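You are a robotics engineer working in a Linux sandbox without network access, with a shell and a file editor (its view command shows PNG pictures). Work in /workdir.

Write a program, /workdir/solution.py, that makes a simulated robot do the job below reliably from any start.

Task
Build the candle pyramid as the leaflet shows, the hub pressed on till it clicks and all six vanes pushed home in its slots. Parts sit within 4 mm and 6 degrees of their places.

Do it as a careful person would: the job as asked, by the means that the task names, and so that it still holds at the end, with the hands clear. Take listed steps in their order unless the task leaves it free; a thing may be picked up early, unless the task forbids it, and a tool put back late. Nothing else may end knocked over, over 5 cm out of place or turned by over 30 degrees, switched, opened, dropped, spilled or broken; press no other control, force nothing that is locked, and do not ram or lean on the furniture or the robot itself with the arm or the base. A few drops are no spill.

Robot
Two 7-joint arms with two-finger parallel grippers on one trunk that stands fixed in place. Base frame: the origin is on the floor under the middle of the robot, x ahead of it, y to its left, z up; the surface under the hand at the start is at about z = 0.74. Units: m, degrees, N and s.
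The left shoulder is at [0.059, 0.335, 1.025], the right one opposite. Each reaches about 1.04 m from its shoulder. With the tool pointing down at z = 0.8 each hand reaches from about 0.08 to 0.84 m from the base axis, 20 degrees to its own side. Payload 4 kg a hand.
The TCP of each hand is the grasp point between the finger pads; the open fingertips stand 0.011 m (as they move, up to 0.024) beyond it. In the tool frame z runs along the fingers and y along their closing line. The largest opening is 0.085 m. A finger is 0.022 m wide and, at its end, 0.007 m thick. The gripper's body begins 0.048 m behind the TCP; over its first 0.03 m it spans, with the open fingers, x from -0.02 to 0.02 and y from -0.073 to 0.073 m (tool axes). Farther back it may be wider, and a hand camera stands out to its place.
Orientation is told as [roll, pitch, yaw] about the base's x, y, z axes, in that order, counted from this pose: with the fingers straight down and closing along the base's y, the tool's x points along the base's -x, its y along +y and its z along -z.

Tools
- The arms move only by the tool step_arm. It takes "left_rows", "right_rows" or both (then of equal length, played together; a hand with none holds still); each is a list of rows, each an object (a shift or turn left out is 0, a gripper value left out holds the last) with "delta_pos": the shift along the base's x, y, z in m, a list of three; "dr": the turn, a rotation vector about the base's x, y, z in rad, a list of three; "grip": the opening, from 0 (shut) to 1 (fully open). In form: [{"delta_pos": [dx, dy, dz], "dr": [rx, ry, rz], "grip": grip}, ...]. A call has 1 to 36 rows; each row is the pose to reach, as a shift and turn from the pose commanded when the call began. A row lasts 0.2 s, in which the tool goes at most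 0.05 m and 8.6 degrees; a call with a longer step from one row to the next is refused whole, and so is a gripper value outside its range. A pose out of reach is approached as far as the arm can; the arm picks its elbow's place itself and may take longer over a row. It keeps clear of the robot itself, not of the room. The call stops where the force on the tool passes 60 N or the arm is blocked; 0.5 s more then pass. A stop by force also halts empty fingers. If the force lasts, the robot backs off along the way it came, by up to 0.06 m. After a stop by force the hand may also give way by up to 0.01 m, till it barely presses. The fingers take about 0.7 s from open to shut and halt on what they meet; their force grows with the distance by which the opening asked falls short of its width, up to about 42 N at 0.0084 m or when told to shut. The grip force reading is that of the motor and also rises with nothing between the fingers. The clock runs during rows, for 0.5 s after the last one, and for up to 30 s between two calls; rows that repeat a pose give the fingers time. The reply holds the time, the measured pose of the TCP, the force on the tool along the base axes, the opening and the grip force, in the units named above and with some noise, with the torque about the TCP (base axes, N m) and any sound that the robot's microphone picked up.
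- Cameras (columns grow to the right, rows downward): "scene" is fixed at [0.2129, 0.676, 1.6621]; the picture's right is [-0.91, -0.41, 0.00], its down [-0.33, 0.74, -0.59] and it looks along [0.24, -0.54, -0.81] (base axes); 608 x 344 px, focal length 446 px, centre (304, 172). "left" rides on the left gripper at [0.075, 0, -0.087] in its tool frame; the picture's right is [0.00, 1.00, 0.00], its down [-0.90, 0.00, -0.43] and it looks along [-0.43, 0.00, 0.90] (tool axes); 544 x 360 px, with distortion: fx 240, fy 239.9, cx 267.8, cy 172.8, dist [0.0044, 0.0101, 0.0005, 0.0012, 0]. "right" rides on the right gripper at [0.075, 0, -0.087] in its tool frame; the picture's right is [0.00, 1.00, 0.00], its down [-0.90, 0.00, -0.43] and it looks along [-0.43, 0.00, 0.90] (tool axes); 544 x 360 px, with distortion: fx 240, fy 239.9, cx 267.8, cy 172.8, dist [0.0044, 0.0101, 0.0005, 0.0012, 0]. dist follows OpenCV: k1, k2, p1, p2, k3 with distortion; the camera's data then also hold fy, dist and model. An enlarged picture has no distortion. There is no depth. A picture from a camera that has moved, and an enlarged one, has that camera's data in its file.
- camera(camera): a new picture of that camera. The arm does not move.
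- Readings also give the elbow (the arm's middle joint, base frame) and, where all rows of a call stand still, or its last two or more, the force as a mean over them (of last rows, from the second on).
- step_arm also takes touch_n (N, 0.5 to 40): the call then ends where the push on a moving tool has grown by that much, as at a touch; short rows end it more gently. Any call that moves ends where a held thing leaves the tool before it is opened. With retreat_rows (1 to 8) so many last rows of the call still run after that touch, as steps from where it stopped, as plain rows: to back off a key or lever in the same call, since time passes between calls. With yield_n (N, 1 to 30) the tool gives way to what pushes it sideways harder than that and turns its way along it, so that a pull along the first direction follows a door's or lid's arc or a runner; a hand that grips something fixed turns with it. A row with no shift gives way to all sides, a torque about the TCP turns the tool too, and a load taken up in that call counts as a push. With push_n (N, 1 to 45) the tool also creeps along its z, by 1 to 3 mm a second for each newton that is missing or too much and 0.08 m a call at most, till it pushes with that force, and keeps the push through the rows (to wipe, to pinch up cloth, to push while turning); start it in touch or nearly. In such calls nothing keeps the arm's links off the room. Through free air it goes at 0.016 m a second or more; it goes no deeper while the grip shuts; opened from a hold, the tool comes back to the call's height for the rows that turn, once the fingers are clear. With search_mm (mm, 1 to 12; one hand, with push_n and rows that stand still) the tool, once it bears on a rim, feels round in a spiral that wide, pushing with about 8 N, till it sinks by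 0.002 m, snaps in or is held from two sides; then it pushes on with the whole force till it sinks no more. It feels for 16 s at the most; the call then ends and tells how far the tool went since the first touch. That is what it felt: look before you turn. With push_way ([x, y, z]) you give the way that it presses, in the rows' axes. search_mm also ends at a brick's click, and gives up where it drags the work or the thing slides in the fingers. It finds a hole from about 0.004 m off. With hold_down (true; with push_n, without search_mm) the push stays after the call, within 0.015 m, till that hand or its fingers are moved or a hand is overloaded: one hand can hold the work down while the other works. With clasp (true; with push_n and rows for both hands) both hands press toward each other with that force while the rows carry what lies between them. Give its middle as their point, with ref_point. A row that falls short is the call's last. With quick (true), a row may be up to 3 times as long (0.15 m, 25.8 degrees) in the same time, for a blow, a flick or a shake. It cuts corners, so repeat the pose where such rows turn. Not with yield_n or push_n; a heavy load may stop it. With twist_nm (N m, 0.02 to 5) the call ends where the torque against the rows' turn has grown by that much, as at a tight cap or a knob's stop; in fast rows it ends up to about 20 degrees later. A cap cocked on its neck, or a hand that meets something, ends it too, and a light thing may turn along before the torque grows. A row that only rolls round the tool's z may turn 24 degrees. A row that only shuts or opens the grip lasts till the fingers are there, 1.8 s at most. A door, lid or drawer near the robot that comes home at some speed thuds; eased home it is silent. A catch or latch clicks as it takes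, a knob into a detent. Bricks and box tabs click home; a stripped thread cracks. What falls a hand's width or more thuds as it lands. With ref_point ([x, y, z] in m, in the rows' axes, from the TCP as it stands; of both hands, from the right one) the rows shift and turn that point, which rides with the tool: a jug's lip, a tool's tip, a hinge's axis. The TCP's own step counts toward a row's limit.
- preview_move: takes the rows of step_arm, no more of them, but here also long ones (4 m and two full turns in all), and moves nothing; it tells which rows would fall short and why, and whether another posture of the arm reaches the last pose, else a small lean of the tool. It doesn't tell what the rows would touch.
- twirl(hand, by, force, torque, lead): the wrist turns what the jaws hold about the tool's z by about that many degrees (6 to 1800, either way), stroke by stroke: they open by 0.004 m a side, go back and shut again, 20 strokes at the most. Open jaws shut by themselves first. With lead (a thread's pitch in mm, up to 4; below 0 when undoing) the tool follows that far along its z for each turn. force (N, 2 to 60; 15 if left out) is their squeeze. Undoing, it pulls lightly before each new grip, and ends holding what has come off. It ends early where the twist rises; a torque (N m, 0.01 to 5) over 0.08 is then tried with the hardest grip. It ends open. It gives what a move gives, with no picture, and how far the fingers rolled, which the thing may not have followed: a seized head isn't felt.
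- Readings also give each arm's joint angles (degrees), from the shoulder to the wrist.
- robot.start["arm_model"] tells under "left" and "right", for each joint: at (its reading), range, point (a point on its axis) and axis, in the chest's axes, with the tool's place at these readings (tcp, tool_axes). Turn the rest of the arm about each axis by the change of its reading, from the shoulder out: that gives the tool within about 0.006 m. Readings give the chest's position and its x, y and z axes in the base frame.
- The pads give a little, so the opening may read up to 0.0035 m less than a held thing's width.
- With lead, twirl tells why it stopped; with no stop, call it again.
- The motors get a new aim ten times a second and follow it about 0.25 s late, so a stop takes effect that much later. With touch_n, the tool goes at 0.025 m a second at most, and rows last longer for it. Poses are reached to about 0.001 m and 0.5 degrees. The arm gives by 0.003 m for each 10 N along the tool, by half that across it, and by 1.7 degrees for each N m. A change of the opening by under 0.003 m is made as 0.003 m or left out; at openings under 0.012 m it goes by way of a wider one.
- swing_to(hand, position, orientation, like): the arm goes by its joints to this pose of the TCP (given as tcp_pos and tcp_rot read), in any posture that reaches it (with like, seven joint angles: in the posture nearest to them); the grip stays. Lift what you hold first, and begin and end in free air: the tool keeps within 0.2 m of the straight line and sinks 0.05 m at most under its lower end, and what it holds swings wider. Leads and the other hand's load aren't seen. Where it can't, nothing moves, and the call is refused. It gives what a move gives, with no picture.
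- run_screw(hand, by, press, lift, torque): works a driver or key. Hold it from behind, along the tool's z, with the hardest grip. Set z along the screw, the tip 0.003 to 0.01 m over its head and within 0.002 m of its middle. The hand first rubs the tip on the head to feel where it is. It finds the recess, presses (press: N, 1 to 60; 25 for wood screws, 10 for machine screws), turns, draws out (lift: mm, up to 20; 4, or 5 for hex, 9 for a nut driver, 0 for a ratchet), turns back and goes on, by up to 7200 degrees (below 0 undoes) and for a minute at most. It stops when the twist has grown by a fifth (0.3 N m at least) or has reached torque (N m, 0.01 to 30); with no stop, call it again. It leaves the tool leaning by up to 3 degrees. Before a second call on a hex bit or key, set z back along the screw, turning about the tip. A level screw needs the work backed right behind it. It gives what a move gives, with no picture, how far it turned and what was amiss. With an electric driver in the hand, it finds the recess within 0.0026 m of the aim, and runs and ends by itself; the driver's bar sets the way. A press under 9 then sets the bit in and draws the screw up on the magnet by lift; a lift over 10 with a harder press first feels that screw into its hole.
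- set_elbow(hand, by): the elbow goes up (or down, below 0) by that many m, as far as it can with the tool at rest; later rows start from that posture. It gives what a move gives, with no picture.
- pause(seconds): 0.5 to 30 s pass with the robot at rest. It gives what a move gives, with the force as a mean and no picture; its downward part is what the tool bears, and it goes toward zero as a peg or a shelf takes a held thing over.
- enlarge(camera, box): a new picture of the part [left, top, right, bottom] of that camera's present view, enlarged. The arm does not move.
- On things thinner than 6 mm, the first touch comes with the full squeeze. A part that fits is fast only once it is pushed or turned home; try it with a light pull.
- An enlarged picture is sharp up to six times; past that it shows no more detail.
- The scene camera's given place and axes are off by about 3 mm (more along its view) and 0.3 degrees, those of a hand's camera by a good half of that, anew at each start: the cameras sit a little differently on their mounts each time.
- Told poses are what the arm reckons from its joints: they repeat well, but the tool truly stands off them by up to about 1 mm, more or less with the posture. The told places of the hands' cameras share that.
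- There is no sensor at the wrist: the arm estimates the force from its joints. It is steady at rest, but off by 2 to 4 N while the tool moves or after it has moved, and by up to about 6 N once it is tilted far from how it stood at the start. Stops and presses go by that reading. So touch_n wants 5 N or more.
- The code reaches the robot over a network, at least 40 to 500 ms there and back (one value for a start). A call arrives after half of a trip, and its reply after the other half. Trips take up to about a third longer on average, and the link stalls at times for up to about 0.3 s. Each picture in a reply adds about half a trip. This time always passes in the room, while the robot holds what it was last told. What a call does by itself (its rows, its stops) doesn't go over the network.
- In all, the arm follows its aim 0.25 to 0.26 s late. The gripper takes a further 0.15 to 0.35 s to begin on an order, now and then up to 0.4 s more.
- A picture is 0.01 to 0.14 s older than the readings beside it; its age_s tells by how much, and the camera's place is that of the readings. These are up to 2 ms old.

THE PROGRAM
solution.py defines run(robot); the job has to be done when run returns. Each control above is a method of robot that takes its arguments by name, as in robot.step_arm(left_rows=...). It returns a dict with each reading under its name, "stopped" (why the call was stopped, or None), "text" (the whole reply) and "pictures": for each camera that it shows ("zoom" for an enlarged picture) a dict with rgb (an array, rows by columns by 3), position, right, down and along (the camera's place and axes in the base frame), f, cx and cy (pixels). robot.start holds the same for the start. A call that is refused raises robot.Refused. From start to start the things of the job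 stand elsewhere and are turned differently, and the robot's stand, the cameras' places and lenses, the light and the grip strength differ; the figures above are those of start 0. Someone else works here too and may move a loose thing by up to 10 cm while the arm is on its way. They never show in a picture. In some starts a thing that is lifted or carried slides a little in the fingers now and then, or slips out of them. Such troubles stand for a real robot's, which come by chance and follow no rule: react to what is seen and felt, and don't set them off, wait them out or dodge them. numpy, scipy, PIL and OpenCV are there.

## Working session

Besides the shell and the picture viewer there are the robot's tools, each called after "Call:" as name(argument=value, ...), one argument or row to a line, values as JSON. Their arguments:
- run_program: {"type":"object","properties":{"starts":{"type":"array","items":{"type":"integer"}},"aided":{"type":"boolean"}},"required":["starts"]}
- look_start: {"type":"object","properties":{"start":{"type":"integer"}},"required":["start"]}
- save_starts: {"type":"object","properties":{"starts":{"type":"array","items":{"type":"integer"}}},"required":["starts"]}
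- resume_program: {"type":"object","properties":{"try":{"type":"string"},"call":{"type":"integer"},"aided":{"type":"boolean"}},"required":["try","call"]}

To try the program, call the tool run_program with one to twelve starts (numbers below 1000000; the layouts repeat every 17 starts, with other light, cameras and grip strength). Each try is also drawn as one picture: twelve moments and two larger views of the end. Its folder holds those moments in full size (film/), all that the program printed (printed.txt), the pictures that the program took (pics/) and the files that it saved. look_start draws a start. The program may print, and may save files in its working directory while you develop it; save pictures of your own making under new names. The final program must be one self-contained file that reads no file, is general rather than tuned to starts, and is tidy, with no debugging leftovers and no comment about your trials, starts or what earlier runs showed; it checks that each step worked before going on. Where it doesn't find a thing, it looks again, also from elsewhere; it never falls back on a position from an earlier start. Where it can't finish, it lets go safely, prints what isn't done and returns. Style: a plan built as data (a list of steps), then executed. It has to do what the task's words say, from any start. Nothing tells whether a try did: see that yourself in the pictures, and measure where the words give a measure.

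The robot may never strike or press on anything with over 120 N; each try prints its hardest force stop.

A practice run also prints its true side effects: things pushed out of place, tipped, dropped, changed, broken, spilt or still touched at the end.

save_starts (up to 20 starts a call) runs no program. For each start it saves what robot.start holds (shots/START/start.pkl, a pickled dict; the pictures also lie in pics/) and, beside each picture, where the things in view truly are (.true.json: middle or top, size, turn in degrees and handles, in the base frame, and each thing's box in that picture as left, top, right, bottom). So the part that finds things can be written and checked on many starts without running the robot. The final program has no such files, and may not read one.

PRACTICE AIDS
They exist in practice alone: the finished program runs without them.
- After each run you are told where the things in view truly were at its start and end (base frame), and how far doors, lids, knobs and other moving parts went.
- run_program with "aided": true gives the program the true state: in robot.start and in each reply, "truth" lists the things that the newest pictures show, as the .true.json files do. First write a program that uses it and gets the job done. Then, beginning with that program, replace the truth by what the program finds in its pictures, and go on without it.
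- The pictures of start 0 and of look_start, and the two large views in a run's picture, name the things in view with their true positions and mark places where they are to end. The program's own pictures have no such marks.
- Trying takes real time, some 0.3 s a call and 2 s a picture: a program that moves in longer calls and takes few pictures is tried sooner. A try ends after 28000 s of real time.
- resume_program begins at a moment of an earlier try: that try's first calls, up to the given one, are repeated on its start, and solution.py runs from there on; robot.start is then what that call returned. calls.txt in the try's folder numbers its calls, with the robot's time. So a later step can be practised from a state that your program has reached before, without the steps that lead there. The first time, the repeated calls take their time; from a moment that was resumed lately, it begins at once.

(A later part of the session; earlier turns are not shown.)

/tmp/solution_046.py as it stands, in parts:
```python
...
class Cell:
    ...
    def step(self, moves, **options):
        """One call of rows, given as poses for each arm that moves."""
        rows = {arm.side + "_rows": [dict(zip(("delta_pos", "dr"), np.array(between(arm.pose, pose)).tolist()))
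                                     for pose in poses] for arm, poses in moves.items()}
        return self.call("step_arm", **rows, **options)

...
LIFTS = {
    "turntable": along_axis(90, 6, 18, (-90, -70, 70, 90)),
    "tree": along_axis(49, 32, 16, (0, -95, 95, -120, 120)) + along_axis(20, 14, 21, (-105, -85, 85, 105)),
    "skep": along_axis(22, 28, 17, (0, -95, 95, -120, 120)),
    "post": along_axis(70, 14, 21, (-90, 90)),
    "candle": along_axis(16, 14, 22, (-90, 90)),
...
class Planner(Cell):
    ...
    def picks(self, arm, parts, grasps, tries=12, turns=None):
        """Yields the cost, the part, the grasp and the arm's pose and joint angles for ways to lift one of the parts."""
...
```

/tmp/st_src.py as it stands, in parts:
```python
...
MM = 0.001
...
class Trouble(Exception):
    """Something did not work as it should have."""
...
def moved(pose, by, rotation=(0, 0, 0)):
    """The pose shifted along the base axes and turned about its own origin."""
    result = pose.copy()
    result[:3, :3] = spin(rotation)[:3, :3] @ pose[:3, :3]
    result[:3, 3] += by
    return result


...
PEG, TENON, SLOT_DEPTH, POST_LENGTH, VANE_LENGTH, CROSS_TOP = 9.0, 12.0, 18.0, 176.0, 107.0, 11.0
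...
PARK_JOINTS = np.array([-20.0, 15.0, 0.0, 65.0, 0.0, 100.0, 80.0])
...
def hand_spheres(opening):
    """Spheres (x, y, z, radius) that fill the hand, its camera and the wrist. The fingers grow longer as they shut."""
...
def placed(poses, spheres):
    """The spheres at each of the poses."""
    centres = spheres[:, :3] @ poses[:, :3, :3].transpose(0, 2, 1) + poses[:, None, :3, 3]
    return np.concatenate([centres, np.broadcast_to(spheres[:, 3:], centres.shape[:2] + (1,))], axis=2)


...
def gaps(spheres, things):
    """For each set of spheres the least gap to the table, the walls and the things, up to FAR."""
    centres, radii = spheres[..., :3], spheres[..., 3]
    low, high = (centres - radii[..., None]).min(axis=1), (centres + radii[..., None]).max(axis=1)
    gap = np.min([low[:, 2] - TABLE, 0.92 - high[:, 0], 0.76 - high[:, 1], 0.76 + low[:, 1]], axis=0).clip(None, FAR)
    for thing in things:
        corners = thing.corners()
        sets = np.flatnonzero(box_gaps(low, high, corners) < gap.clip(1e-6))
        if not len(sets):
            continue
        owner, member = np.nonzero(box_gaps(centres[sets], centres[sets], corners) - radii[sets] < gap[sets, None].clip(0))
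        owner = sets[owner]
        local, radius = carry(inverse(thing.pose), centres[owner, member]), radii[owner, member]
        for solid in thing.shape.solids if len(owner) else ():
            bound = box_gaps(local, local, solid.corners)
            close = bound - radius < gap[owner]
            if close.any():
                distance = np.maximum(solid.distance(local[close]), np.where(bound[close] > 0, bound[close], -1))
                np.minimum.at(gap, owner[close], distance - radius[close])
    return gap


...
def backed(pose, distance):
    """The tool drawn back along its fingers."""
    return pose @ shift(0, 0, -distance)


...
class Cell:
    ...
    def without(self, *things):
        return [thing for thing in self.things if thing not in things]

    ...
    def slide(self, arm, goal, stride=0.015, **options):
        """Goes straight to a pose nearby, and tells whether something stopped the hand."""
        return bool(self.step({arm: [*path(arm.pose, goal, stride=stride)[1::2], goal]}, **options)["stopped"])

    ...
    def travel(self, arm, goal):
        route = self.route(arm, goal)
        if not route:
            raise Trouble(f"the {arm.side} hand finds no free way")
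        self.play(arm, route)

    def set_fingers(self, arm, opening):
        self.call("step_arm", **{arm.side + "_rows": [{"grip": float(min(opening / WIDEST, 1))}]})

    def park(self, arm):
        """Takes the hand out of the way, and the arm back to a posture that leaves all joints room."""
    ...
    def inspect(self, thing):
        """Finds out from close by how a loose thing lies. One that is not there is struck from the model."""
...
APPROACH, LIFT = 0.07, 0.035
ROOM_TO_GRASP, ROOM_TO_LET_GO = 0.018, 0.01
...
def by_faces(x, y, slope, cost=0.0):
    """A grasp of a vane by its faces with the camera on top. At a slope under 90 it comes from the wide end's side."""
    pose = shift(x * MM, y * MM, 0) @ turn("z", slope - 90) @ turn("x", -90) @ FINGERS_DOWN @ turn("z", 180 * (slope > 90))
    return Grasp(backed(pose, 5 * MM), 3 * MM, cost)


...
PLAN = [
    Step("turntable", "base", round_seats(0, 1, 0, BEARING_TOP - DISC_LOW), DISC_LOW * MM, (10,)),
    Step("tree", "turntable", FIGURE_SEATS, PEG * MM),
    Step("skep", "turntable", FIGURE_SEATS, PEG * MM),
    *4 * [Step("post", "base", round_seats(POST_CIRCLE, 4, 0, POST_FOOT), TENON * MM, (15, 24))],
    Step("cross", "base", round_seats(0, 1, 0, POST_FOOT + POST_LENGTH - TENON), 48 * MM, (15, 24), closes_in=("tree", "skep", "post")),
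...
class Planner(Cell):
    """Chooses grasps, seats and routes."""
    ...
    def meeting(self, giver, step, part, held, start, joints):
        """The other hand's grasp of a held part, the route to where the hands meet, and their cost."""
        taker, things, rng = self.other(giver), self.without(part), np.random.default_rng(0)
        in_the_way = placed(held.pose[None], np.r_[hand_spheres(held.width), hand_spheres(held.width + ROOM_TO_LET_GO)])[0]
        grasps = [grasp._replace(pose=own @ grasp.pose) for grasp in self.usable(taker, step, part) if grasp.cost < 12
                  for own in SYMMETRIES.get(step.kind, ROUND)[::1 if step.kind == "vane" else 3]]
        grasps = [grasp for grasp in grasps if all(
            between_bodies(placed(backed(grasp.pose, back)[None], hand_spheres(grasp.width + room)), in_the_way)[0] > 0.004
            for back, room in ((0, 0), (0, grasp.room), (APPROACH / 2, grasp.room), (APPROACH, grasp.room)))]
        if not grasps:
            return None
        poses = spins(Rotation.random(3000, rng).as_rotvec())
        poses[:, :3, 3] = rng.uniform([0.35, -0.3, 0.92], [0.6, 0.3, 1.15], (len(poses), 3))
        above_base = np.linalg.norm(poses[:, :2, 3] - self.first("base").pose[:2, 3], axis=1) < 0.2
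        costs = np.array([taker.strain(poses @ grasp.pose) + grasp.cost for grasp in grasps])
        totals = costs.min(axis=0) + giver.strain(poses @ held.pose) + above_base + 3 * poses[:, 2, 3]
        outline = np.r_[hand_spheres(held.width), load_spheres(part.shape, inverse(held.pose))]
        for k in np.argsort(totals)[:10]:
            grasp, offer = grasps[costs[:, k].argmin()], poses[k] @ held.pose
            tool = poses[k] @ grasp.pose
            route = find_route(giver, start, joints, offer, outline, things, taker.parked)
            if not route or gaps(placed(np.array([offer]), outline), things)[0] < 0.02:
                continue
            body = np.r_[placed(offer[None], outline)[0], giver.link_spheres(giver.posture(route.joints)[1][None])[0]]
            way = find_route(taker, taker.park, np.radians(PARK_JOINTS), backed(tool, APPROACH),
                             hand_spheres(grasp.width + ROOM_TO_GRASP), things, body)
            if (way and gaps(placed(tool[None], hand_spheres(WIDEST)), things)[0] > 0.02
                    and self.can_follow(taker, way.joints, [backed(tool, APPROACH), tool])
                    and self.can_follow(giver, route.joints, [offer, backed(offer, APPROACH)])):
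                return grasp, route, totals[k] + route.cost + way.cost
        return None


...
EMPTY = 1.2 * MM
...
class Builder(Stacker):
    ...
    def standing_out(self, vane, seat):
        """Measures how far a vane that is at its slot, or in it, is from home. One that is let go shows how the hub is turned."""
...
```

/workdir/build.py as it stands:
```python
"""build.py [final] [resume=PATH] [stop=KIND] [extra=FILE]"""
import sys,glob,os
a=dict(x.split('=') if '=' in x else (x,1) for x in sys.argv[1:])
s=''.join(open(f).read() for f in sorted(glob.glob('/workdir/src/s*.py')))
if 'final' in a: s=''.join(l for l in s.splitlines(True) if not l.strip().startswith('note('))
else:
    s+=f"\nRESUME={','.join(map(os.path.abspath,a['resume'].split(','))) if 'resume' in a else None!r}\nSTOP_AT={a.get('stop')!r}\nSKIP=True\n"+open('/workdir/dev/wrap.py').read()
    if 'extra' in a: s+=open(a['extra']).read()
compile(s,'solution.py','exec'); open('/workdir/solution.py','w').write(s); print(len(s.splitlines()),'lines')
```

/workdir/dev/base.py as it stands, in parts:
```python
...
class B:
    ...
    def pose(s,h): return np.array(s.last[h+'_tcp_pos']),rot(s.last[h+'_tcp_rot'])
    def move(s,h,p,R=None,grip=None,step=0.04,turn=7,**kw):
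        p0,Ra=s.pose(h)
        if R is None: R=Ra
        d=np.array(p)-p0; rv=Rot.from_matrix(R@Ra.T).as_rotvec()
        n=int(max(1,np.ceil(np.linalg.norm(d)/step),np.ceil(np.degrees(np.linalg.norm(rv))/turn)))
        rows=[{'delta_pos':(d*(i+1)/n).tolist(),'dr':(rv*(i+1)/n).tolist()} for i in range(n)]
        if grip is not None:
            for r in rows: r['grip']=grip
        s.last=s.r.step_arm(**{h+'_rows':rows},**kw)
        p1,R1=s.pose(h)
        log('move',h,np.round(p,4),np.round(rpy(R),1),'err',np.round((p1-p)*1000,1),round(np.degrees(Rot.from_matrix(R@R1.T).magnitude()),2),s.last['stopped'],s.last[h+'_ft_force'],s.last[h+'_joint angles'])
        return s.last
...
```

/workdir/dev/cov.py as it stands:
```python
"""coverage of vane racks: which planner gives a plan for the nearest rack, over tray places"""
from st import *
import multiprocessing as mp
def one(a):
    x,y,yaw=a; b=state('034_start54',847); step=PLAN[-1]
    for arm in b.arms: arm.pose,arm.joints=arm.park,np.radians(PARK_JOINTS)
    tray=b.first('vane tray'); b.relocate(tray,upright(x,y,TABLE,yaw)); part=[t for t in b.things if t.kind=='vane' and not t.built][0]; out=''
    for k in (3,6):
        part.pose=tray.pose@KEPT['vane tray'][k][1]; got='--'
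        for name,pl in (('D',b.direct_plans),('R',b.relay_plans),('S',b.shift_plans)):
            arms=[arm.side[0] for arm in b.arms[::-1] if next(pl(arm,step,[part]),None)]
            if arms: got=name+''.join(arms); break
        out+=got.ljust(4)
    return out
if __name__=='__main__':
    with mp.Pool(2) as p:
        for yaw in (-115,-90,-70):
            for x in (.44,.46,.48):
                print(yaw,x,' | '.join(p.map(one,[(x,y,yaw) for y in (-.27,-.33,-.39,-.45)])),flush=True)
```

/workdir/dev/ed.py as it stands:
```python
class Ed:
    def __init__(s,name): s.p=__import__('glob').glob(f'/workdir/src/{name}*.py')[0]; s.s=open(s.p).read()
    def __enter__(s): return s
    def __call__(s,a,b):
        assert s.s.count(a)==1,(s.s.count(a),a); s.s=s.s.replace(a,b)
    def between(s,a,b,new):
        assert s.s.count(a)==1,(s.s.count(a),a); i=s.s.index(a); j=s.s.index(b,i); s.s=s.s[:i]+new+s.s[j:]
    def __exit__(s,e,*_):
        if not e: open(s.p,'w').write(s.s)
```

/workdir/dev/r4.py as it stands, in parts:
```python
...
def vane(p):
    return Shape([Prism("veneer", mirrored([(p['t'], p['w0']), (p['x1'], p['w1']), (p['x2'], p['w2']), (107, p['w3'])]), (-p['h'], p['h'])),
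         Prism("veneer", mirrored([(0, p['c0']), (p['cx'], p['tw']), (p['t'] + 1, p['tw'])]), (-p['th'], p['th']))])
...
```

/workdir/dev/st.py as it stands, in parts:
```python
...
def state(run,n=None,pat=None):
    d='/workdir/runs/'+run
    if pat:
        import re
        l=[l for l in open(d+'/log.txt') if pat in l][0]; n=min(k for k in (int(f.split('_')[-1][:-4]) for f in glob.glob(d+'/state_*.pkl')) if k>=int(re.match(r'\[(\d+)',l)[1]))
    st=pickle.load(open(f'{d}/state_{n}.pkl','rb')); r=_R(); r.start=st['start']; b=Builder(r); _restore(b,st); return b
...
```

```bash
cd /workdir/dev; cat > c105.py <<'EOF'
from rt import *
import st, inspect, textwrap
s=textwrap.dedent(inspect.getsource(Planner.meeting)).replace("    if not grasps:","    print(len(grasps),end=' ')\n    if not grasps:").replace("            continue","            print('g%.0f'%totals[k],end=' '); continue").replace("        if (way and","        print('t%d'%bool(way),end=' ')\n        if (way and")
exec(s,st.__dict__); Planner.meeting=st.meeting
b=state('034_start54',847); arm=b.arms[1]; step=PLAN[-1]; part=[t for t in b.things if t.kind=='vane' and not t.built][0]
for a in b.arms: a.pose,a.joints=a.park,np.radians(PARK_JOINTS)
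for x,y in ((62,11),(50,9),(44,9)):
  for sl in (100,115):
    g=by_faces(x,y,sl); m=b.meeting(arm,step,part,g,arm.pose,arm.joints); print('|',x,sl,m and round(m[2],1))
EOF
python3 c105.py
```

```text
0 | 62 100 None
0 | 62 115 None
2 t0 t1 t0 t0 t1 t0 g7 t0 t1 g7 | 50 100 None
2 t0 t0 t1 t0 t1 g7 t1 t1 g7 g7 | 50 115 None
5 t0 t0 t1 | 44 100 5.8
4 t0 t0 t1 t1 | 44 115 6.0
```

```bash
cd /workdir/dev; python3 - <<'EOF'
from ed import Ed
with Ed('s7') as r:
    r('[by_faces(62, 11, slope, 1) for slope in (100, 115, 130, 145)]','[by_faces(48, 18, slope, 1) for slope in (100, 115, 130)]')
EOF
cat >> c105.py <<'EOF'
EOF
sed -i 's/^for x,y in .*/for x,y in ((48,18),):/; s/for sl in (100,115)/for sl in (100,115,130)/' c105.py
cat >> c105.py <<'EOF'
    print('shut gap to tray %.1f'%(1e3*gaps(placed((part.pose@g.pose)[None],hand_spheres(g.width)),b.without(part))[0]))
EOF
python3 c105.py; sed -i "s/(('D',b.direct_plans),('R'/(('R'/" cov.py; OMP_NUM_THREADS=1 OPENBLAS_NUM_THREADS=1 timeout 500 python3 cov.py
```

```text
5 t0 t0 t1 | 48 100 5.8
shut gap to tray 3.6
5 t0 t0 t1 t1 | 48 115 6.0
shut gap to tray 3.8
5 g5 t1 g5 t1 t0 t0 t0 t0 t0 g5 | 48 130 None
shut gap to tray 5.1
-115 0.44 Rrl Srl  | Rrl Rrl  | Rrl Rrl  | Rrl Rrl 
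-115 0.46 Rrl Srl  | Rrl Rrl  | Rrl Rrl  | Rrl Rrl 
-115 0.48 Rrl Srl  | Rrl Rrl  | Rrl Rrl  | Rrl Rrl 
-90 0.44 Rl  Rrl  | Rl  Rl   | Rl  Rl   | Rl  Rl  
-90 0.46 Rl  Rrl  | Rl  Rrl  | Rl  Rl   | Rl  Rl  
-90 0.48 Rrl Rrl  | Rl  Rrl  | Rl  Rrl  | Rl  Rl  
-70 0.44 Rl  Rl   | Rl  Rl   | Rl  Rl   | Rl  Rl  
-70 0.46 Rl  Rl   | Rl  Rl   | Rl  Rl   | Rl  Rl  
-70 0.48 Rl  Rrl  | Rl  Rl   | Rl  Rl   | Rl  Rl  
```

```bash
cd /workdir; cat > dev/relay.py <<'EOF'

_direct = Planner.direct_plans
def _no_direct(self, arm, step, parts):
    n = sum(t.built and t.kind == 'vane' for t in self.things)
    if step.kind == 'vane' and parts[0].host and not self.failures and (n == 1 or n >= 4): return iter(())
    return _direct(self, arm, step, parts)
Planner.direct_plans = _no_direct
_relay = Planner.relay_plans
def _only_lifts(self, arm, step, parts):
    plans = _relay(self, arm, step, parts)
    if step.kind == 'vane' and parts[0].host and not self.failures:
        for cost, part, grasp, lifted, joints in self.picks(arm, parts, LIFTS['vane']) if arm.side == 'right' else ():
            m = self.meeting(arm, step, part, grasp, lifted, joints)
            if m: yield cost + m[2] - 50, arm, part, grasp
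    yield from plans
Planner.relay_plans = _only_lifts
EOF
python3 build.py extra=dev/relay.py; cp /tmp/solution_046.py dev/solution_046.py
cd dev; (nohup nice -n 19 python3 fake.py $(seq 200 239) > /tmp/fake_wide.txt 2>&1 &)
```

```text
2661 lines
```

Call:
run_program(
  starts=[105,114,132,118],
)

```text
start 105: the program ran to its end; ended at 2049 s after 988 calls; force stops 0; side effects: none; picture: runs/048_start105/film.png
truly, at the start (base frame, m): pyramid base middle [0.495, 0.006, 0.758], turned -77.0 degrees; pyramid turntable middle [0.473, 0.504, 0.844], turned -161.0 degrees; skep figure middle [0.261, 0.115, 0.762], turned -126.0 degrees; apple tree figure middle [0.555, 0.347, 0.767], turned -42.0 degrees; turned post middle [0.419, 0.419, 0.844], turned -94.0 degrees; beeswax candle middle [0.334, 0.425, 0.79], turned -94.0 degrees; turned post middle [0.414, 0.355, 0.844], turned -94.0 degrees; beeswax candle middle [0.329, 0.361, 0.79], turned -94.0 degrees; turned post middle [0.409, 0.291, 0.844], turned -94.0 degrees; beeswax candle middle [0.325, 0.297, 0.79], turned -94.0 degrees; turned post middle [0.405, 0.227, 0.844], turned -94.0 degrees; beeswax candle middle [0.32, 0.233, 0.79], turned -94.0 degrees; pyramid cross middle [0.465, -0.389, 0.77], turned -113.0 degrees; pyramid vane middle [0.415, -0.257, 0.771], turned -113.0 degrees; pyramid vane middle [0.366, -0.373, 0.771], turned -113.0 degrees; pyramid vane middle [0.371, -0.239, 0.771], turned -113.0 degrees
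truly, at the end (base frame, m): pyramid base middle [0.496, 0.003, 0.758], turned -78.0 degrees; pyramid turntable middle [0.4, -0.532, 0.808], turned 47.0 degrees; skep figure middle [0.436, -0.195, 0.768], turned 174.0 degrees; apple tree figure middle [0.491, -0.588, 0.752], turned -143.0 degrees; turned post middle [0.562, 0.018, 0.845], turned -46.0 degrees; beeswax candle middle [0.544, 0.078, 0.793], turned -34.0 degrees; turned post middle [0.481, 0.069, 0.845], turned -74.0 degrees; beeswax candle middle [0.448, -0.073, 0.793], turned 147.0 degrees; turned post middle [0.43, -0.012, 0.845], turned -67.0 degrees; beeswax candle middle [0.421, 0.051, 0.793], turned 147.0 degrees; turned post middle [0.507, -0.078, 0.847], turned -120.0 degrees; beeswax candle middle [0.571, -0.045, 0.793], turned -95.0 degrees; pyramid cross middle [0.356, -0.494, 0.797], turned 54.0 degrees; pyramid vane middle [0.522, -0.544, 0.806], turned 45.0 degrees; pyramid vane middle [0.45, -0.637, 0.781], turned -118.0 degrees; pyramid vane middle [0.764, -0.538, 0.741], turned 121.0 degrees
Given up: the hub is not where it was.
Not done: 4 x vane, a vane's last millimetres

start 114: the program ran to its end; ended at 1990 s after 1059 calls; force stops 0; side effects: none; picture: runs/048_start114/film.png
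truly, at the start (base frame, m): pyramid base middle [0.52, 0.037, 0.758], turned -97.0 degrees; pyramid turntable middle [0.612, 0.336, 0.859], turned 18.0 degrees; skep figure middle [0.322, 0.498, 0.762], turned -177.0 degrees; apple tree figure middle [0.437, 0.471, 0.773], turned -127.0 degrees; turned post middle [0.46, 0.419, 0.844], turned -86.0 degrees; beeswax candle middle [0.375, 0.413, 0.79], turned -86.0 degrees; turned post middle [0.465, 0.355, 0.844], turned -86.0 degrees; beeswax candle middle [0.38, 0.349, 0.79], turned -86.0 degrees; turned post middle [0.47, 0.292, 0.844], turned -86.0 degrees; beeswax candle middle [0.385, 0.285, 0.79], turned -86.0 degrees; turned post middle [0.475, 0.228, 0.844], turned -86.0 degrees; beeswax candle middle [0.39, 0.221, 0.79], turned -86.0 degrees; pyramid cross middle [0.515, -0.34, 0.77], turned -110.0 degrees; pyramid vane middle [0.458, -0.211, 0.771], turned -110.0 degrees; pyramid vane middle [0.415, -0.328, 0.771], turned -110.0 degrees; pyramid vane middle [0.413, -0.195, 0.771], turned -110.0 degrees
truly, at the end (base frame, m): pyramid base middle [0.523, 0.037, 0.758], turned -97.0 degrees; pyramid turntable middle [0.524, 0.037, 0.862], turned 81.0 degrees; skep figure middle [0.528, 0.067, 0.805], turned -67.0 degrees; apple tree figure middle [0.519, 0.007, 0.815], turned 87.0 degrees; turned post middle [0.515, -0.03, 0.845], turned -83.0 degrees; beeswax candle middle [0.469, 0.107, 0.793], turned 8.0 degrees; turned post middle [0.456, 0.045, 0.845], turned -52.0 degrees; beeswax candle middle [0.453, -0.018, 0.793], turned 113.0 degrees; turned post middle [0.532, 0.105, 0.845], turned -112.0 degrees; beeswax candle middle [0.578, -0.033, 0.793], turned -82.0 degrees; turned post middle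 [0.591, 0.028, 0.845], turned -36.0 degrees; beeswax candle middle [0.594, 0.092, 0.793], turned -23.0 degrees; pyramid cross middle [0.523, 0.037, 0.926], turned -97.0 degrees; pyramid vane middle [0.515, -0.029, 0.961], turned -97.0 degrees; pyramid vane middle [0.462, 0.011, 0.961], turned -157.0 degrees; pyramid vane middle [0.577, -0.003, 0.961], turned -37.0 degrees

start 132: the program ran to its end; ended at 2144 s after 1156 calls; force stops 0; side effects: none; picture: runs/048_start132/film.png
truly, at the start (base frame, m): pyramid base middle [0.417, -0.049, 0.758], turned 8.0 degrees; pyramid turntable middle [0.505, 0.381, 0.844], turned 126.0 degrees; skep figure middle [0.45, 0.228, 0.777], turned -35.0 degrees; apple tree figure middle [0.364, 0.4, 0.773], turned 89.0 degrees; turned post middle [0.405, 0.336, 0.844], turned -90.0 degrees; beeswax candle middle [0.32, 0.336, 0.79], turned -90.0 degrees; turned post middle [0.405, 0.272, 0.844], turned -90.0 degrees; beeswax candle middle [0.32, 0.272, 0.79], turned -90.0 degrees; turned post middle [0.405, 0.208, 0.844], turned -90.0 degrees; beeswax candle middle [0.32, 0.208, 0.79], turned -90.0 degrees; turned post middle [0.405, 0.144, 0.844], turned -90.0 degrees; beeswax candle middle [0.32, 0.144, 0.79], turned -90.0 degrees; pyramid cross middle [0.462, -0.437, 0.77], turned -112.0 degrees; pyramid vane middle [0.41, -0.306, 0.771], turned -112.0 degrees; pyramid vane middle [0.363, -0.422, 0.771], turned -112.0 degrees; pyramid vane middle [0.366, -0.289, 0.771], turned -112.0 degrees
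truly, at the end (base frame, m): pyramid base middle [0.418, -0.048, 0.758], turned 8.0 degrees; pyramid turntable middle [0.418, -0.048, 0.862], turned 99.0 degrees; skep figure middle [0.423, -0.078, 0.805], turned -41.0 degrees; apple tree figure middle [0.414, -0.018, 0.815], turned 111.0 degrees; turned post middle [0.351, -0.058, 0.845], turned -67.0 degrees; beeswax candle middle [0.347, 0.005, 0.793], turned 68.0 degrees; turned post middle [0.409, 0.019, 0.845], turned -51.0 degrees; beeswax candle middle [0.365, -0.12, 0.793], turned 143.0 degrees; turned post middle [0.429, -0.115, 0.845], turned -97.0 degrees; beeswax candle middle [0.472, 0.023, 0.793], turned -9.0 degrees; turned post middle [0.486, -0.038, 0.845], turned -37.0 degrees; beeswax candle middle [0.49, -0.101, 0.793], turned -49.0 degrees; pyramid cross middle [0.418, -0.048, 0.926], turned -82.0 degrees; pyramid vane middle [0.357, -0.023, 0.961], turned 158.0 degrees; pyramid vane middle [0.427, -0.114, 0.961], turned -83.0 degrees; pyramid vane middle [0.471, -0.007, 0.961], turned 38.0 degrees

start 118: the program ran to its end; ended at 2292 s after 1185 calls; force stops 0; side effects: none; picture: runs/048_start118/film.png
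truly, at the start (base frame, m): pyramid base middle [0.561, 0.065, 0.758], turned 4.0 degrees; pyramid turntable middle [0.559, 0.443, 0.861], turned -84.0 degrees; skep figure middle [0.646, 0.406, 0.762], turned 60.0 degrees; apple tree figure middle [0.498, 0.526, 0.773], turned 54.0 degrees; turned post middle [0.451, 0.464, 0.844], turned -84.0 degrees; beeswax candle middle [0.367, 0.456, 0.79], turned -84.0 degrees; turned post middle [0.458, 0.4, 0.844], turned -84.0 degrees; beeswax candle middle [0.373, 0.392, 0.79], turned -84.0 degrees; turned post middle [0.464, 0.337, 0.844], turned -84.0 degrees; beeswax candle middle [0.379, 0.328, 0.79], turned -84.0 degrees; turned post middle [0.47, 0.273, 0.844], turned -84.0 degrees; beeswax candle middle [0.386, 0.265, 0.79], turned -84.0 degrees; pyramid cross middle [0.536, -0.312, 0.77], turned -103.0 degrees; pyramid vane middle [0.463, -0.19, 0.771], turned -103.0 degrees; pyramid vane middle [0.435, -0.312, 0.771], turned -103.0 degrees; pyramid vane middle [0.418, -0.18, 0.771], turned -103.0 degrees
truly, at the end (base frame, m): pyramid base middle [0.563, 0.065, 0.758], turned 4.0 degrees; pyramid turntable middle [0.564, 0.065, 0.862], turned 96.0 degrees; skep figure middle [0.561, 0.095, 0.805], turned 73.0 degrees; apple tree figure middle [0.567, 0.035, 0.815], turned -17.0 degrees; turned post middle [0.568, -0.003, 0.845], turned -131.0 degrees; beeswax candle middle [0.622, 0.132, 0.793], turned -41.0 degrees; turned post middle [0.496, 0.061, 0.845], turned -27.0 degrees; beeswax candle middle [0.497, 0.124, 0.793], turned 19.0 degrees; turned post middle [0.559, 0.133, 0.845], turned -116.0 degrees; beeswax candle middle [0.504, -0.002, 0.793], turned 135.0 degrees; turned post middle [0.631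, 0.07, 0.845], turned -42.0 degrees; beeswax candle middle [0.63, 0.007, 0.793], turned -56.0 degrees; pyramid cross middle [0.564, 0.065, 0.926], turned -87.0 degrees; pyramid vane middle [0.559, 0.132, 0.961], turned 94.0 degrees; pyramid vane middle [0.619, 0.103, 0.961], turned 34.0 degrees; pyramid vane middle [0.504, 0.094, 0.961], turned 154.0 degrees
```

```bash
cd /workdir; ls runs | grep -E "^04[78]"; grep -E "STEP|TROUBLE|GRASP" runs/048_start105/log.txt | cut -c1-210 | sed -n '/STEP hub/,$p' | head -40
```

```text
048_start105
048_start114
048_start118
048_start132
[311 678s c86] ===== STEP hub
[323 712s c97] GRASP right hub [ 537.   -278.75  755.12] tilt 0.2@31 yaw 7.7 lean 0 vs axis 0 cost 0.2 room 18
[342 756s c97] ===== STEP vane
[342 756s c98] GRASP right vane [ 386.23 -324.75  762.53] tilt 90.0@157 yaw -112.8 lean 18 vs axis 90 cost 1.3 room 18
[365 795s c99] TROUBLE the right hand did not get through: stopped in row 5 (right hand): the held thing left the tool; the commanded pose is now the measured one | in play < go_to_seat < bring < slot_in < carr
[374 814s c99] ===== STEP vane
[398 859s c102] GRASP right vane [ 166.09 -430.79  742.42] tilt 0.1@-6 yaw -3.8 lean 25 vs axis 25 cost 5.7 room 18
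[413 894s c103] GRASP left vane [ 554.75 -226.87  960.39] tilt 62.9@-144 yaw 40.2 lean 57 vs axis 90 cost 0.6 room 18
[435 938s c104] TROUBLE there is no free way for the vane | in go_to_seat < bring < slot_in < carry_out < work < run < run 
[442 951s c104] ===== STEP vane
[452 966s c106] TROUBLE there is no free way for the vane | in go_to_seat < bring < slot_in < carry_out < work < run < run 
[459 979s c106] ===== STEP vane
[469 994s c107] TROUBLE there is no free way for the vane | in go_to_seat < bring < slot_in < carry_out < work < run < run 
[476 1007s c107] ===== STEP vane
[578 1146s c118] ===== STEP vane
[582 1173s c122] GRASP right vane [ 434.68 -209.52  762.52] tilt 90.0@157 yaw -112.8 lean 20 vs axis 90 cost 1.0 room 18
[656 1289s c141] TROUBLE the hub is not where it was | in gauge_hub < gauge_rotor < take_knob < hub_held < __enter__ <
[685 1350s c147] TROUBLE the hub is not where it was | in gauge_hub < gauge_rotor < take_knob < hub_held < __enter__ <
[714 1411s c153] TROUBLE the hub is not where it was | in gauge_hub < gauge_rotor < take_knob < hub_held < __enter__ <
[718 1422s c153] ===== STEP vane
[741 1470s c159] GRASP right vane [ 391.36 -191.31  762.51] tilt 90.0@157 yaw -112.8 lean 4 vs axis 90 cost 3.4 room 18
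[752 1496s c163] TROUBLE the hub is not where it was | in gauge_hub < gauge_rotor < take_knob < hub_held < __enter__ <
[757 1511s c163] ===== STEP vane
[771 1540s c168] TROUBLE the hub is not where it was | in gauge_hub < gauge_rotor < take_knob < hub_held < __enter__ <
[775 1551s c168] ===== STEP vane
[789 1576s c171] TROUBLE the hub is not where it was | in gauge_hub < gauge_rotor < take_knob < hub_held < __enter__ <
[793 1586s c171] ===== STEP vane
[807 1613s c176] TROUBLE the hub is not where it was | in gauge_hub < gauge_rotor < take_knob < hub_held < __enter__ <
[816 1642s c177] ===== STEP vane
[841 1694s c186] GRASP right vane [ 765.22 -590.22  742.12] tilt 0.1@93 yaw 119.0 lean 12 vs axis 12 cost 3.0 room 18
[856 1732s c188] GRASP left vane [ 554.67 -253.55 1021.54] tilt 34.0@-141 yaw 129.2 lean 65 vs axis 90 cost 0.6 room 18
[870 1767s c194] TROUBLE the hub is not where it was | in gauge_hub < gauge_rotor < take_knob < hub_held < __enter__ <
[873 1776s c194] ===== STEP vane
[886 1807s c205] TROUBLE the hub is not where it was | in gauge_hub < gauge_rotor < take_knob < hub_held < __enter__ <
[889 1816s c205] ===== STEP vane
[902 1845s c213] TROUBLE the hub is not where it was | in gauge_hub < gauge_rotor < take_knob < hub_held < __enter__ <
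[905 1854s c213] ===== STEP vane
[918 1883s c221] TROUBLE the hub is not where it was | in gauge_hub < gauge_rotor < take_knob < hub_held < __enter__ <
[926 1909s c224] ===== STEP vane
[950 1956s c229] GRASP left vane [823.38 511.52 741.2 ] tilt 0.5@-95 yaw 179.2 lean 12 vs axis 12 cost 3.5 room 18
```

View /workdir/runs/048_start105/film.png

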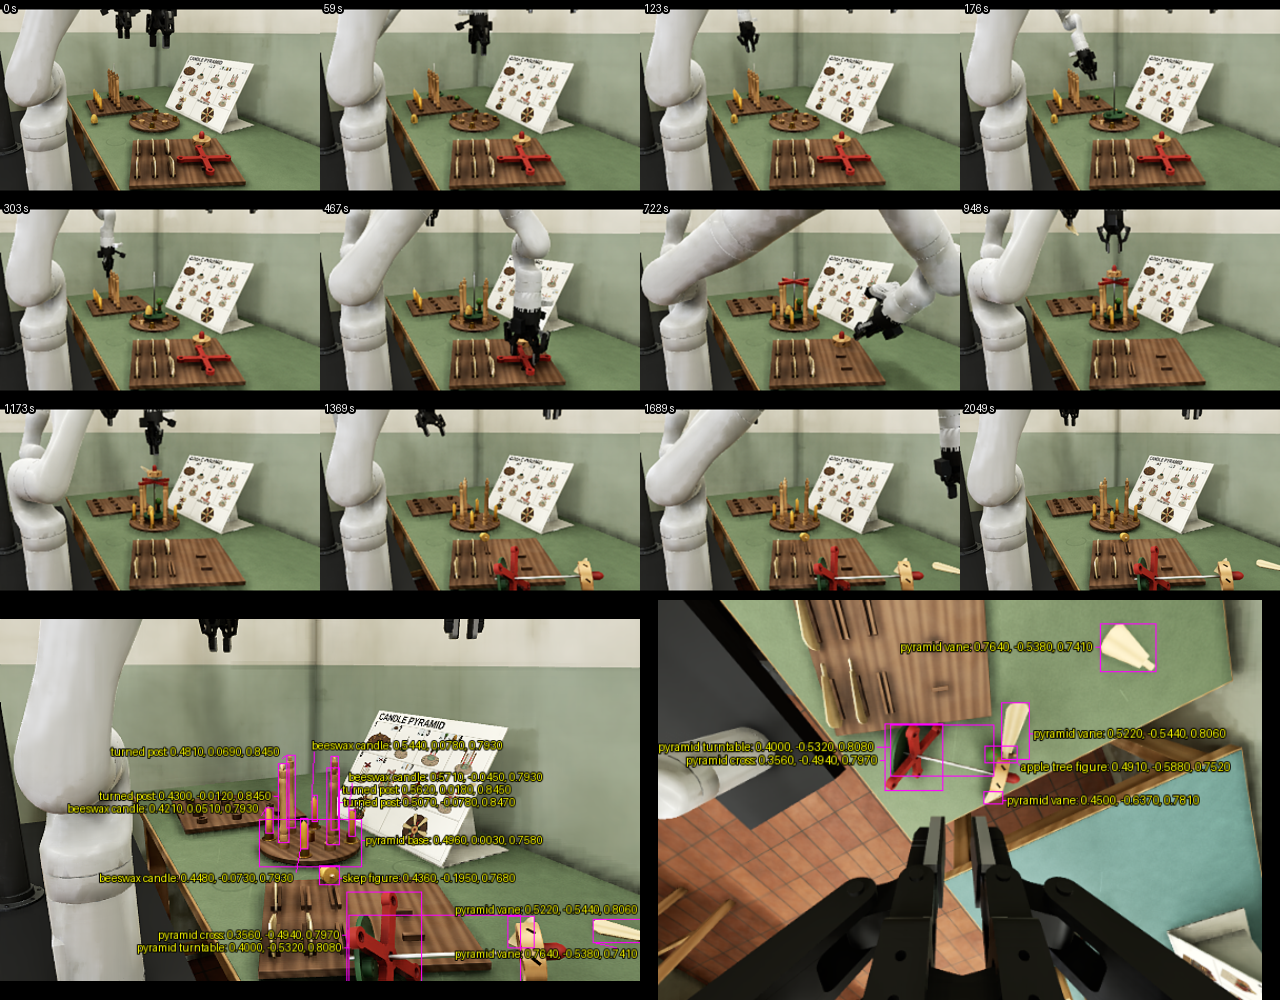

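```bash
cd /workdir; awk -F'[][ ]' '$2>=582 && $2<=660' runs/048_start105/log.txt | grep -vE "press [0-9-]" | sed -E 's/ q \[[^]]*\]//; s/step_arm //' | cut -c1-165 | awk 'NR<=22 || NR>=75' | head -90
```

```text
[582 1173s c122] . swing_to left 0  {'hand': 'left'} [0.4535, 0.4716, 1.1772] [0.1, 0.0, 120.1] F [-0.6, -0.6, -0.4] w 0.0 
[582 1173s c122] GRASP right vane [ 434.68 -209.52  762.52] tilt 90.0@157 yaw -112.8 lean 20 vs axis 90 cost 1.0 room 18
[583 1175s c122] . right 1 0.24705882352941172  [0.4961, 0.0071, 1.0584] [0.6, 1.0, 177.9] F [-0.1, 1.2, -0.7] w 0.0216 
[584 1179s c122] . right 18   [0.4269, -0.2271, 0.8591] [0.2, 19.6, 67.2] F [-2.1, 0.9, -0.3] w 0.0216 
[585 1179s c122] fit vane q 0.69 n 131 views [585] moved [-0.1   0.2  -0.55] [-0.02  0.44 -0.45] -> [ 434.9  -209.49  761.79] tilt 89.6@157 yaw -113.2
[586 1181s c122] . right 3   [0.4247, -0.2354, 0.8315] [0.3, 20.0, 66.8] F [-0.8, 0.1, 0.1] w 0.0216 
[587 1184s c122] . right 4  {'touch_n': 10} [0.418, -0.2488, 0.7928] [0.3, 20.0, 66.8] F [-1.3, 1.9, 1.5] w 0.0216 
[588 1185s c122] . right 1 0.0  [0.4181, -0.2487, 0.793] [0.2, 20.0, 66.8] F [-1.4, 1.5, 1.6] w 0.0029 
[589 1187s c122] . right 6   [0.4187, -0.2484, 0.8281] [0.2, 20.0, 66.8] F [-0.3, 1.2, -0.9] w 0.0029 
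[590 1195s c129] . left 1 0.4235294117647059  [0.4537, 0.4716, 1.1771] [0.1, 0.0, 120.1] F [-2.0, -0.5, 0.6] w 0.036 
[591 1200s c129] . left 21   [0.4864, 0.0765, 1.0719] [3.8, -9.7, -82.9] F [-1.2, -1.5, 0.1] w 0.036 
[592 1202s c129] . left 4   [0.4897, 0.0199, 1.0582] [0.3, -12.0, -60.6] F [0.2, 0.0, 0.5] w 0.036 
[593 1202s c131] gauge_rotor[60] vane q 0.79 n 100 views [593] moved [  0.65 132.92   0.46] [  0.58  -0.74 179.65] -> [494.31  18.48 960.99] tilt 45.4@-1 yaw 89.4
[594 1206s c131] . left 4   [0.4897, 0.0137, 1.029] [0.0, -12.1, -60.3] F [-0.3, -0.1, 0.0] w 0.036 
[595 1208s c131] . left 4  {'touch_n': 8} [0.4936, 0.0081, 0.9991] [0.0, -12.1, -60.3] F [0.3, -0.2, 1.3] w 0.036 
[596 1209s c131] . left 1   [0.4937, 0.0081, 0.9994] [0.0, -12.1, -60.3] F [0.3, -0.2, 1.1] w 0.036 
[597 1210s c131] . left 1 0.0  [0.4937, 0.0081, 0.9994] [-0.1, -12.1, -60.3] F [0.3, -0.2, 1.2] w 0.0175 
[598 1212s c131] . left 4   [0.4945, 0.0073, 0.9992] [0.1, -12.6, -60.3] F [-1.0, 1.3, 12.1] w 0.0175 
[599 1213s c131] . left 4   [0.495, 0.0067, 0.9992] [0.2, -12.9, -60.4] F [-1.5, 1.9, 16.1] w 0.0175 
[600 1213s c132] fit hub q 0.67 n 352 views [600] moved [ 1.31 -1.91 -0.12] [0.41 0.14 1.04] -> [495.84   3.81 948.54] tilt 0.4@-72 yaw 30.4
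[601 1218s c132] . right 15   [0.4196, -0.0605, 0.9773] [46.2, 6.7, 37.7] F [1.7, -0.5, -5.0] w 0.0029 
[603 1218s c132] fit hub q 0.64 n 217 views [602, 603] moved [0.02 0.01 0.07] [ 0.27 -0.08 -0.04] -> [495.89   3.93 948.6 ] tilt 0.6@-87 yaw 30.4
[633 1248s c134] . right 2   [0.4478, -0.0433, 0.976] [45.7, 6.2, 38.1] F [-5.0, -7.2, 0.7] w 0.0031 
[634 1249s c134] . left 2   [0.4972, 0.0087, 0.9983] [0.9, -12.1, -59.9] F [8.4, 5.3, 13.6] w 0.018 
[634 1249s c134] . right 2   [0.4475, -0.0427, 0.9764] [45.6, 6.2, 37.8] F [-9.0, -10.6, -0.7] w 0.0031 
[635 1250s c134] . left 2   [0.4971, 0.0092, 0.9981] [1.1, -12.5, -59.7] F [13.5, 8.4, 12.9] w 0.018 
[635 1250s c134] . right 2   [0.4482, -0.0426, 0.9762] [45.8, 6.1, 38.5] F [-16.5, -15.0, 3.2] w 0.0031 
[636 1251s c134] . left 2   [0.4973, 0.0085, 0.9981] [1.3, -12.3, -59.9] F [17.1, 11.6, 12.5] w 0.018 
[636 1251s c134] . right 2   [0.4489, -0.0419, 0.9758] [45.7, 6.3, 38.2] F [-19.8, -16.4, 1.8] w 0.0031 
[637 1252s c134] . left 2   [0.495, 0.0073, 0.9979] [0.8, -12.2, -60.2] F [20.1, 11.2, 13.0] w 0.0175 
[637 1252s c134] . right 2   [0.4515, -0.0404, 0.9753] [45.5, 5.9, 38.1] F [-20.9, -15.2, -2.9] w 0.0031 
[638 1254s c134] . left 2   [0.4946, 0.0066, 0.9978] [0.8, -12.2, -60.2] F [20.3, 11.6, 13.1] w 0.0175 
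[638 1254s c134] . right 2   [0.4545, -0.0393, 0.9754] [45.7, 5.8, 37.9] F [-20.6, -15.7, -2.5] w 0.0031 
[639 1255s c134] . left 2   [0.4936, 0.0061, 0.9979] [0.9, -12.3, -60.2] F [20.8, 11.1, 13.1] w 0.0175 
[639 1255s c134] . right 2   [0.4551, -0.0385, 0.975] [45.7, 5.7, 37.8] F [-20.8, -15.3, -1.4] w 0.0031 
[640 1256s c134] . left 5   [0.4949, 0.0065, 0.9976] [0.8, -12.2, -59.9] F [-0.9, -0.7, 15.0] w 0.0175 
[640 1256s c134] . right 5   [0.4563, -0.0384, 0.9753] [45.8, 5.9, 37.8] F [0.7, -2.4, -0.9] w 0.0031 
[640 1256s c134] eased [-0.6 -0.4  3.7] [-0.9 -0.7 15. ] [-0.1 -0.2 -1.6]
[641 1258s c134] . right 1 0.15294117647058825  [0.4562, -0.0384, 0.9746] [45.8, 5.9, 37.7] F [1.4, -1.4, -2.5] w 0.0127 
[642 1260s c134] . right 6   [0.3996, -0.0704, 0.974] [45.8, 5.8, 37.7] F [3.0, -2.4, -2.9] w 0.0127 
[644 1260s c134] fit hub q 0.61 n 259 views [643, 644] moved [0.17 0.2  0.02] [-0.03  0.12  0.87] -> [495.69   4.5  948.34] tilt 0.6@-87 yaw 30.5
[644 1260s c134] fit vane q 0.73 n 273 views [643, 644] moved [-4.76 -2.54 -0.36] [ 0.49 -0.37  0.14] -> [479.67  -4.67 960.73] tilt 44.2@121 yaw -149.4
[644 1260s c134] fit vane q 0.74 n 276 views [643, 644] moved [-0.35  0.03 -0.31] [ 0.46 -0.39  0.16] -> [478.9   -5.11 960.76] tilt 44.2@122 yaw -149.4
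[644 1260s c135] fit vane q 0.75 n 278 views [643, 644] moved [ 4.55  2.89 -0.3 ] [ 0.45 -0.38  0.17] -> [478.62  -5.3  960.73] tilt 44.3@122 yaw -149.3
[644 1260s c135] fit vane q 0.39 n 295 views [643, 644] moved [1.56 0.15 0.38] [-0.14  0.5   1.21] -> [469.96 -10.25 960.4 ] tilt 44.3@121 yaw -148.3
[644 1260s c135] vane rel [ 6.62 -0.15  0.42] [-0.19  0.4  -0.39] 0.75 yaw 30.7
[645 1263s c135] . right 1 0.0  [0.3994, -0.0703, 0.9739] [45.7, 5.9, 37.6] F [2.9, -2.4, -2.9] w 0.0031 
[646 1267s c137] . left 4   [0.495, 0.0069, 0.9976] [0.7, -11.9, -59.8] F [0.4, -1.7, 6.4] w 0.0175 
[647 1269s c137] . left 4   [0.4949, 0.007, 0.9978] [0.7, -11.8, -59.7] F [0.7, -2.1, 4.2] w 0.0175 
[648 1271s c137] . left 1 0.3235294117647059  [0.495, 0.0069, 0.9978] [0.7, -11.7, -59.6] F [-0.1, -0.6, 0.6] w 0.0276 
[649 1273s c137] . left 6   [0.4858, 0.0208, 1.0642] [0.7, -11.8, -60.1] F [-0.3, -0.9, -0.5] w 0.0276 
[650 1278s c138] . right 8  {'touch_n': 12} [0.3933, -0.1476, 1.0307] [43.8, -4.5, 37.1] F [1.7, 1.7, -6.0] w 0.0031 
[651 1283s c138] . right 21   [0.4356, -0.3684, 1.1297] [-11.8, -8.9, 175.5] F [1.0, 2.7, -2.7] w 0.0029  heard: thud
[652 1286s c138] . right 11   [0.4536, -0.4714, 1.1767] [0.0, -0.2, -120.0] F [0.7, 1.2, -1.4] w 0.0029 
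[653 1287s c138] . right 1 0.0  [0.4537, -0.4709, 1.1767] [-0.2, -0.4, -119.5] F [1.6, 2.2, -0.5] w 0.0029 
[654 1288s c138] . left 1 0.4235294117647059  [0.4859, 0.0206, 1.0639] [0.7, -11.7, -60.1] F [-0.8, -0.5, -0.4] w 0.0365 
[655 1289s c138] . left 2   [0.4881, 0.0173, 1.0574] [-0.1, -11.6, -59.9] F [0.1, -0.2, 0.3] w 0.0365 
[656 1289s c141] TROUBLE the hub is not where it was | in gauge_hub < gauge_rotor < take_knob < hub_held < __enter__ <
[656 1289s c141] gauge_rotor[42] hub q 0.19 n 163 views [656] moved [-7.24 24.62  0.02] [ 0.01 -0.05 -0.25] -> [494.48  29.12 948.35] tilt 0.1@-169 yaw 30.4
[656 1289s c141] RECOVER vane
[657 1294s c141] . left 1 0.5470588235294117  [0.4881, 0.0174, 1.0575] [0.0, -11.6, -59.9] F [0.0, -0.1, 0.3] w 0.0463 
[658 1299s c141] . left 21   [0.4575, 0.4149, 1.1616] [0.7, 1.2, 142.3] F [0.0, -1.2, 0.3] w 0.0463 
[659 1300s c141] . left 4   [0.4539, 0.4726, 1.176] [-0.2, -0.2, 119.8] F [-0.9, -0.3, -0.9] w 0.0463 
[660 1302s c141] . right 1 0.15176470588235294  [0.4538, -0.4708, 1.1763] [-0.1, -0.2, -119.5] F [0.6, 2.0, 0.0] w 0.0127  heard: thud, thud
```

```bash
cd /workdir/dev; python3 - <<'EOF'
from ed import Ed
with Ed('s8') as r:
    r('''            self.slide(arm, moved(arm.pose, out * 0.065))
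''','''            self.slide(arm, moved(arm.pose, out * (VANE_LENGTH * MM + 0.048 - (arm.pose - vane.pose)[:3, 3] @ out)))
''')
    r('''    def let_go(self, arm):
''','''    def shut_empty(self, arm):
        """Shuts the fingers in free air. If they catch something, they open again."""
        self.set_fingers(arm, 0)
        if arm.opening > EMPTY:
            self.set_fingers(arm, arm.opening + ROOM_TO_LET_GO)
            raise Trouble("something is between the fingers")

    def let_go(self, arm):
''')
    r('''            self.set_fingers(arm, 0)
            self.travel(arm, backed(tool, APPROACH))
''','''            self.shut_empty(arm)
            self.travel(arm, backed(tool, APPROACH))
''')
    r('''        left = self.standing_out(vane, slot)
        self.set_fingers(arm, 0)
''','''        left = self.standing_out(vane, slot)
        self.shut_empty(arm)
''')
    r('''        self.park(arm)
        self.set_fingers(arm, 0)
''','''        self.park(arm)
        self.shut_empty(arm)
''')
EOF
grep -n "set_fingers(.*, 0)" ../src/*.py; cat /tmp/fake_wide.txt | cut -c1-110 | grep -vE "^[0-9]+ ok" | sort | uniq -c | sort -rn; grep -c " ok " /tmp/fake_wide.txt
cd ..; echo "openings read after shutting (all dev logs):"; cat runs/04[0358]_start*/log.txt | grep -E "step_arm (left|right) 1 0.0 " | sed -E 's/.* w ([-0-9.]+).*/\1/' | awk '$1<0.0026{printf "%.4f\n",$1}' | sort -n | uniq -c | tr '\n' ' '
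```

```text
../src/s8_job.py:125:        self.set_fingers(arm, 0)
../src/s8_job.py:139:        self.set_fingers(arm, 0)
../src/s8_job.py:528:        self.set_fingers(holder, 0)
../src/s8_job.py:643:                self.set_fingers(arm, 0)
      9     1x skep: the skep has to be grasped anew: hand_over < carry_out < work < trial < wor
      4     1x skep: the skep has to be grasped anew: drag < fetch < carry_out < work < trial < 
      3     1x candle: the candle has to be grasped anew: hand_over < carry_out < work < trial < w
      2     1x vane: there is no free way for the vane: go_to_seat < bring < slot_in < carry_out
      2     1x tree: the tree has to be grasped anew: drag < fetch < carry_out < work < trial < 
      2     1x skep: the skep has to be grasped anew: clear_round < fetch < carry_out < work < t
      1     3x skep: the skep has to be grasped anew: drag < fetch < carry_out < work < trial < 
      1     1x tree: the tree has to be grasped anew: clear_round < fetch < carry_out < work < t
      1     1x skep: the right hand finds no free way: travel < drag < fetch < carry_out < work 
      1     1x post: the post has to be grasped anew: hand_over < carry_out < work < trial < wor
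40
openings read after shutting (all dev logs):
    150 0.0000 
```

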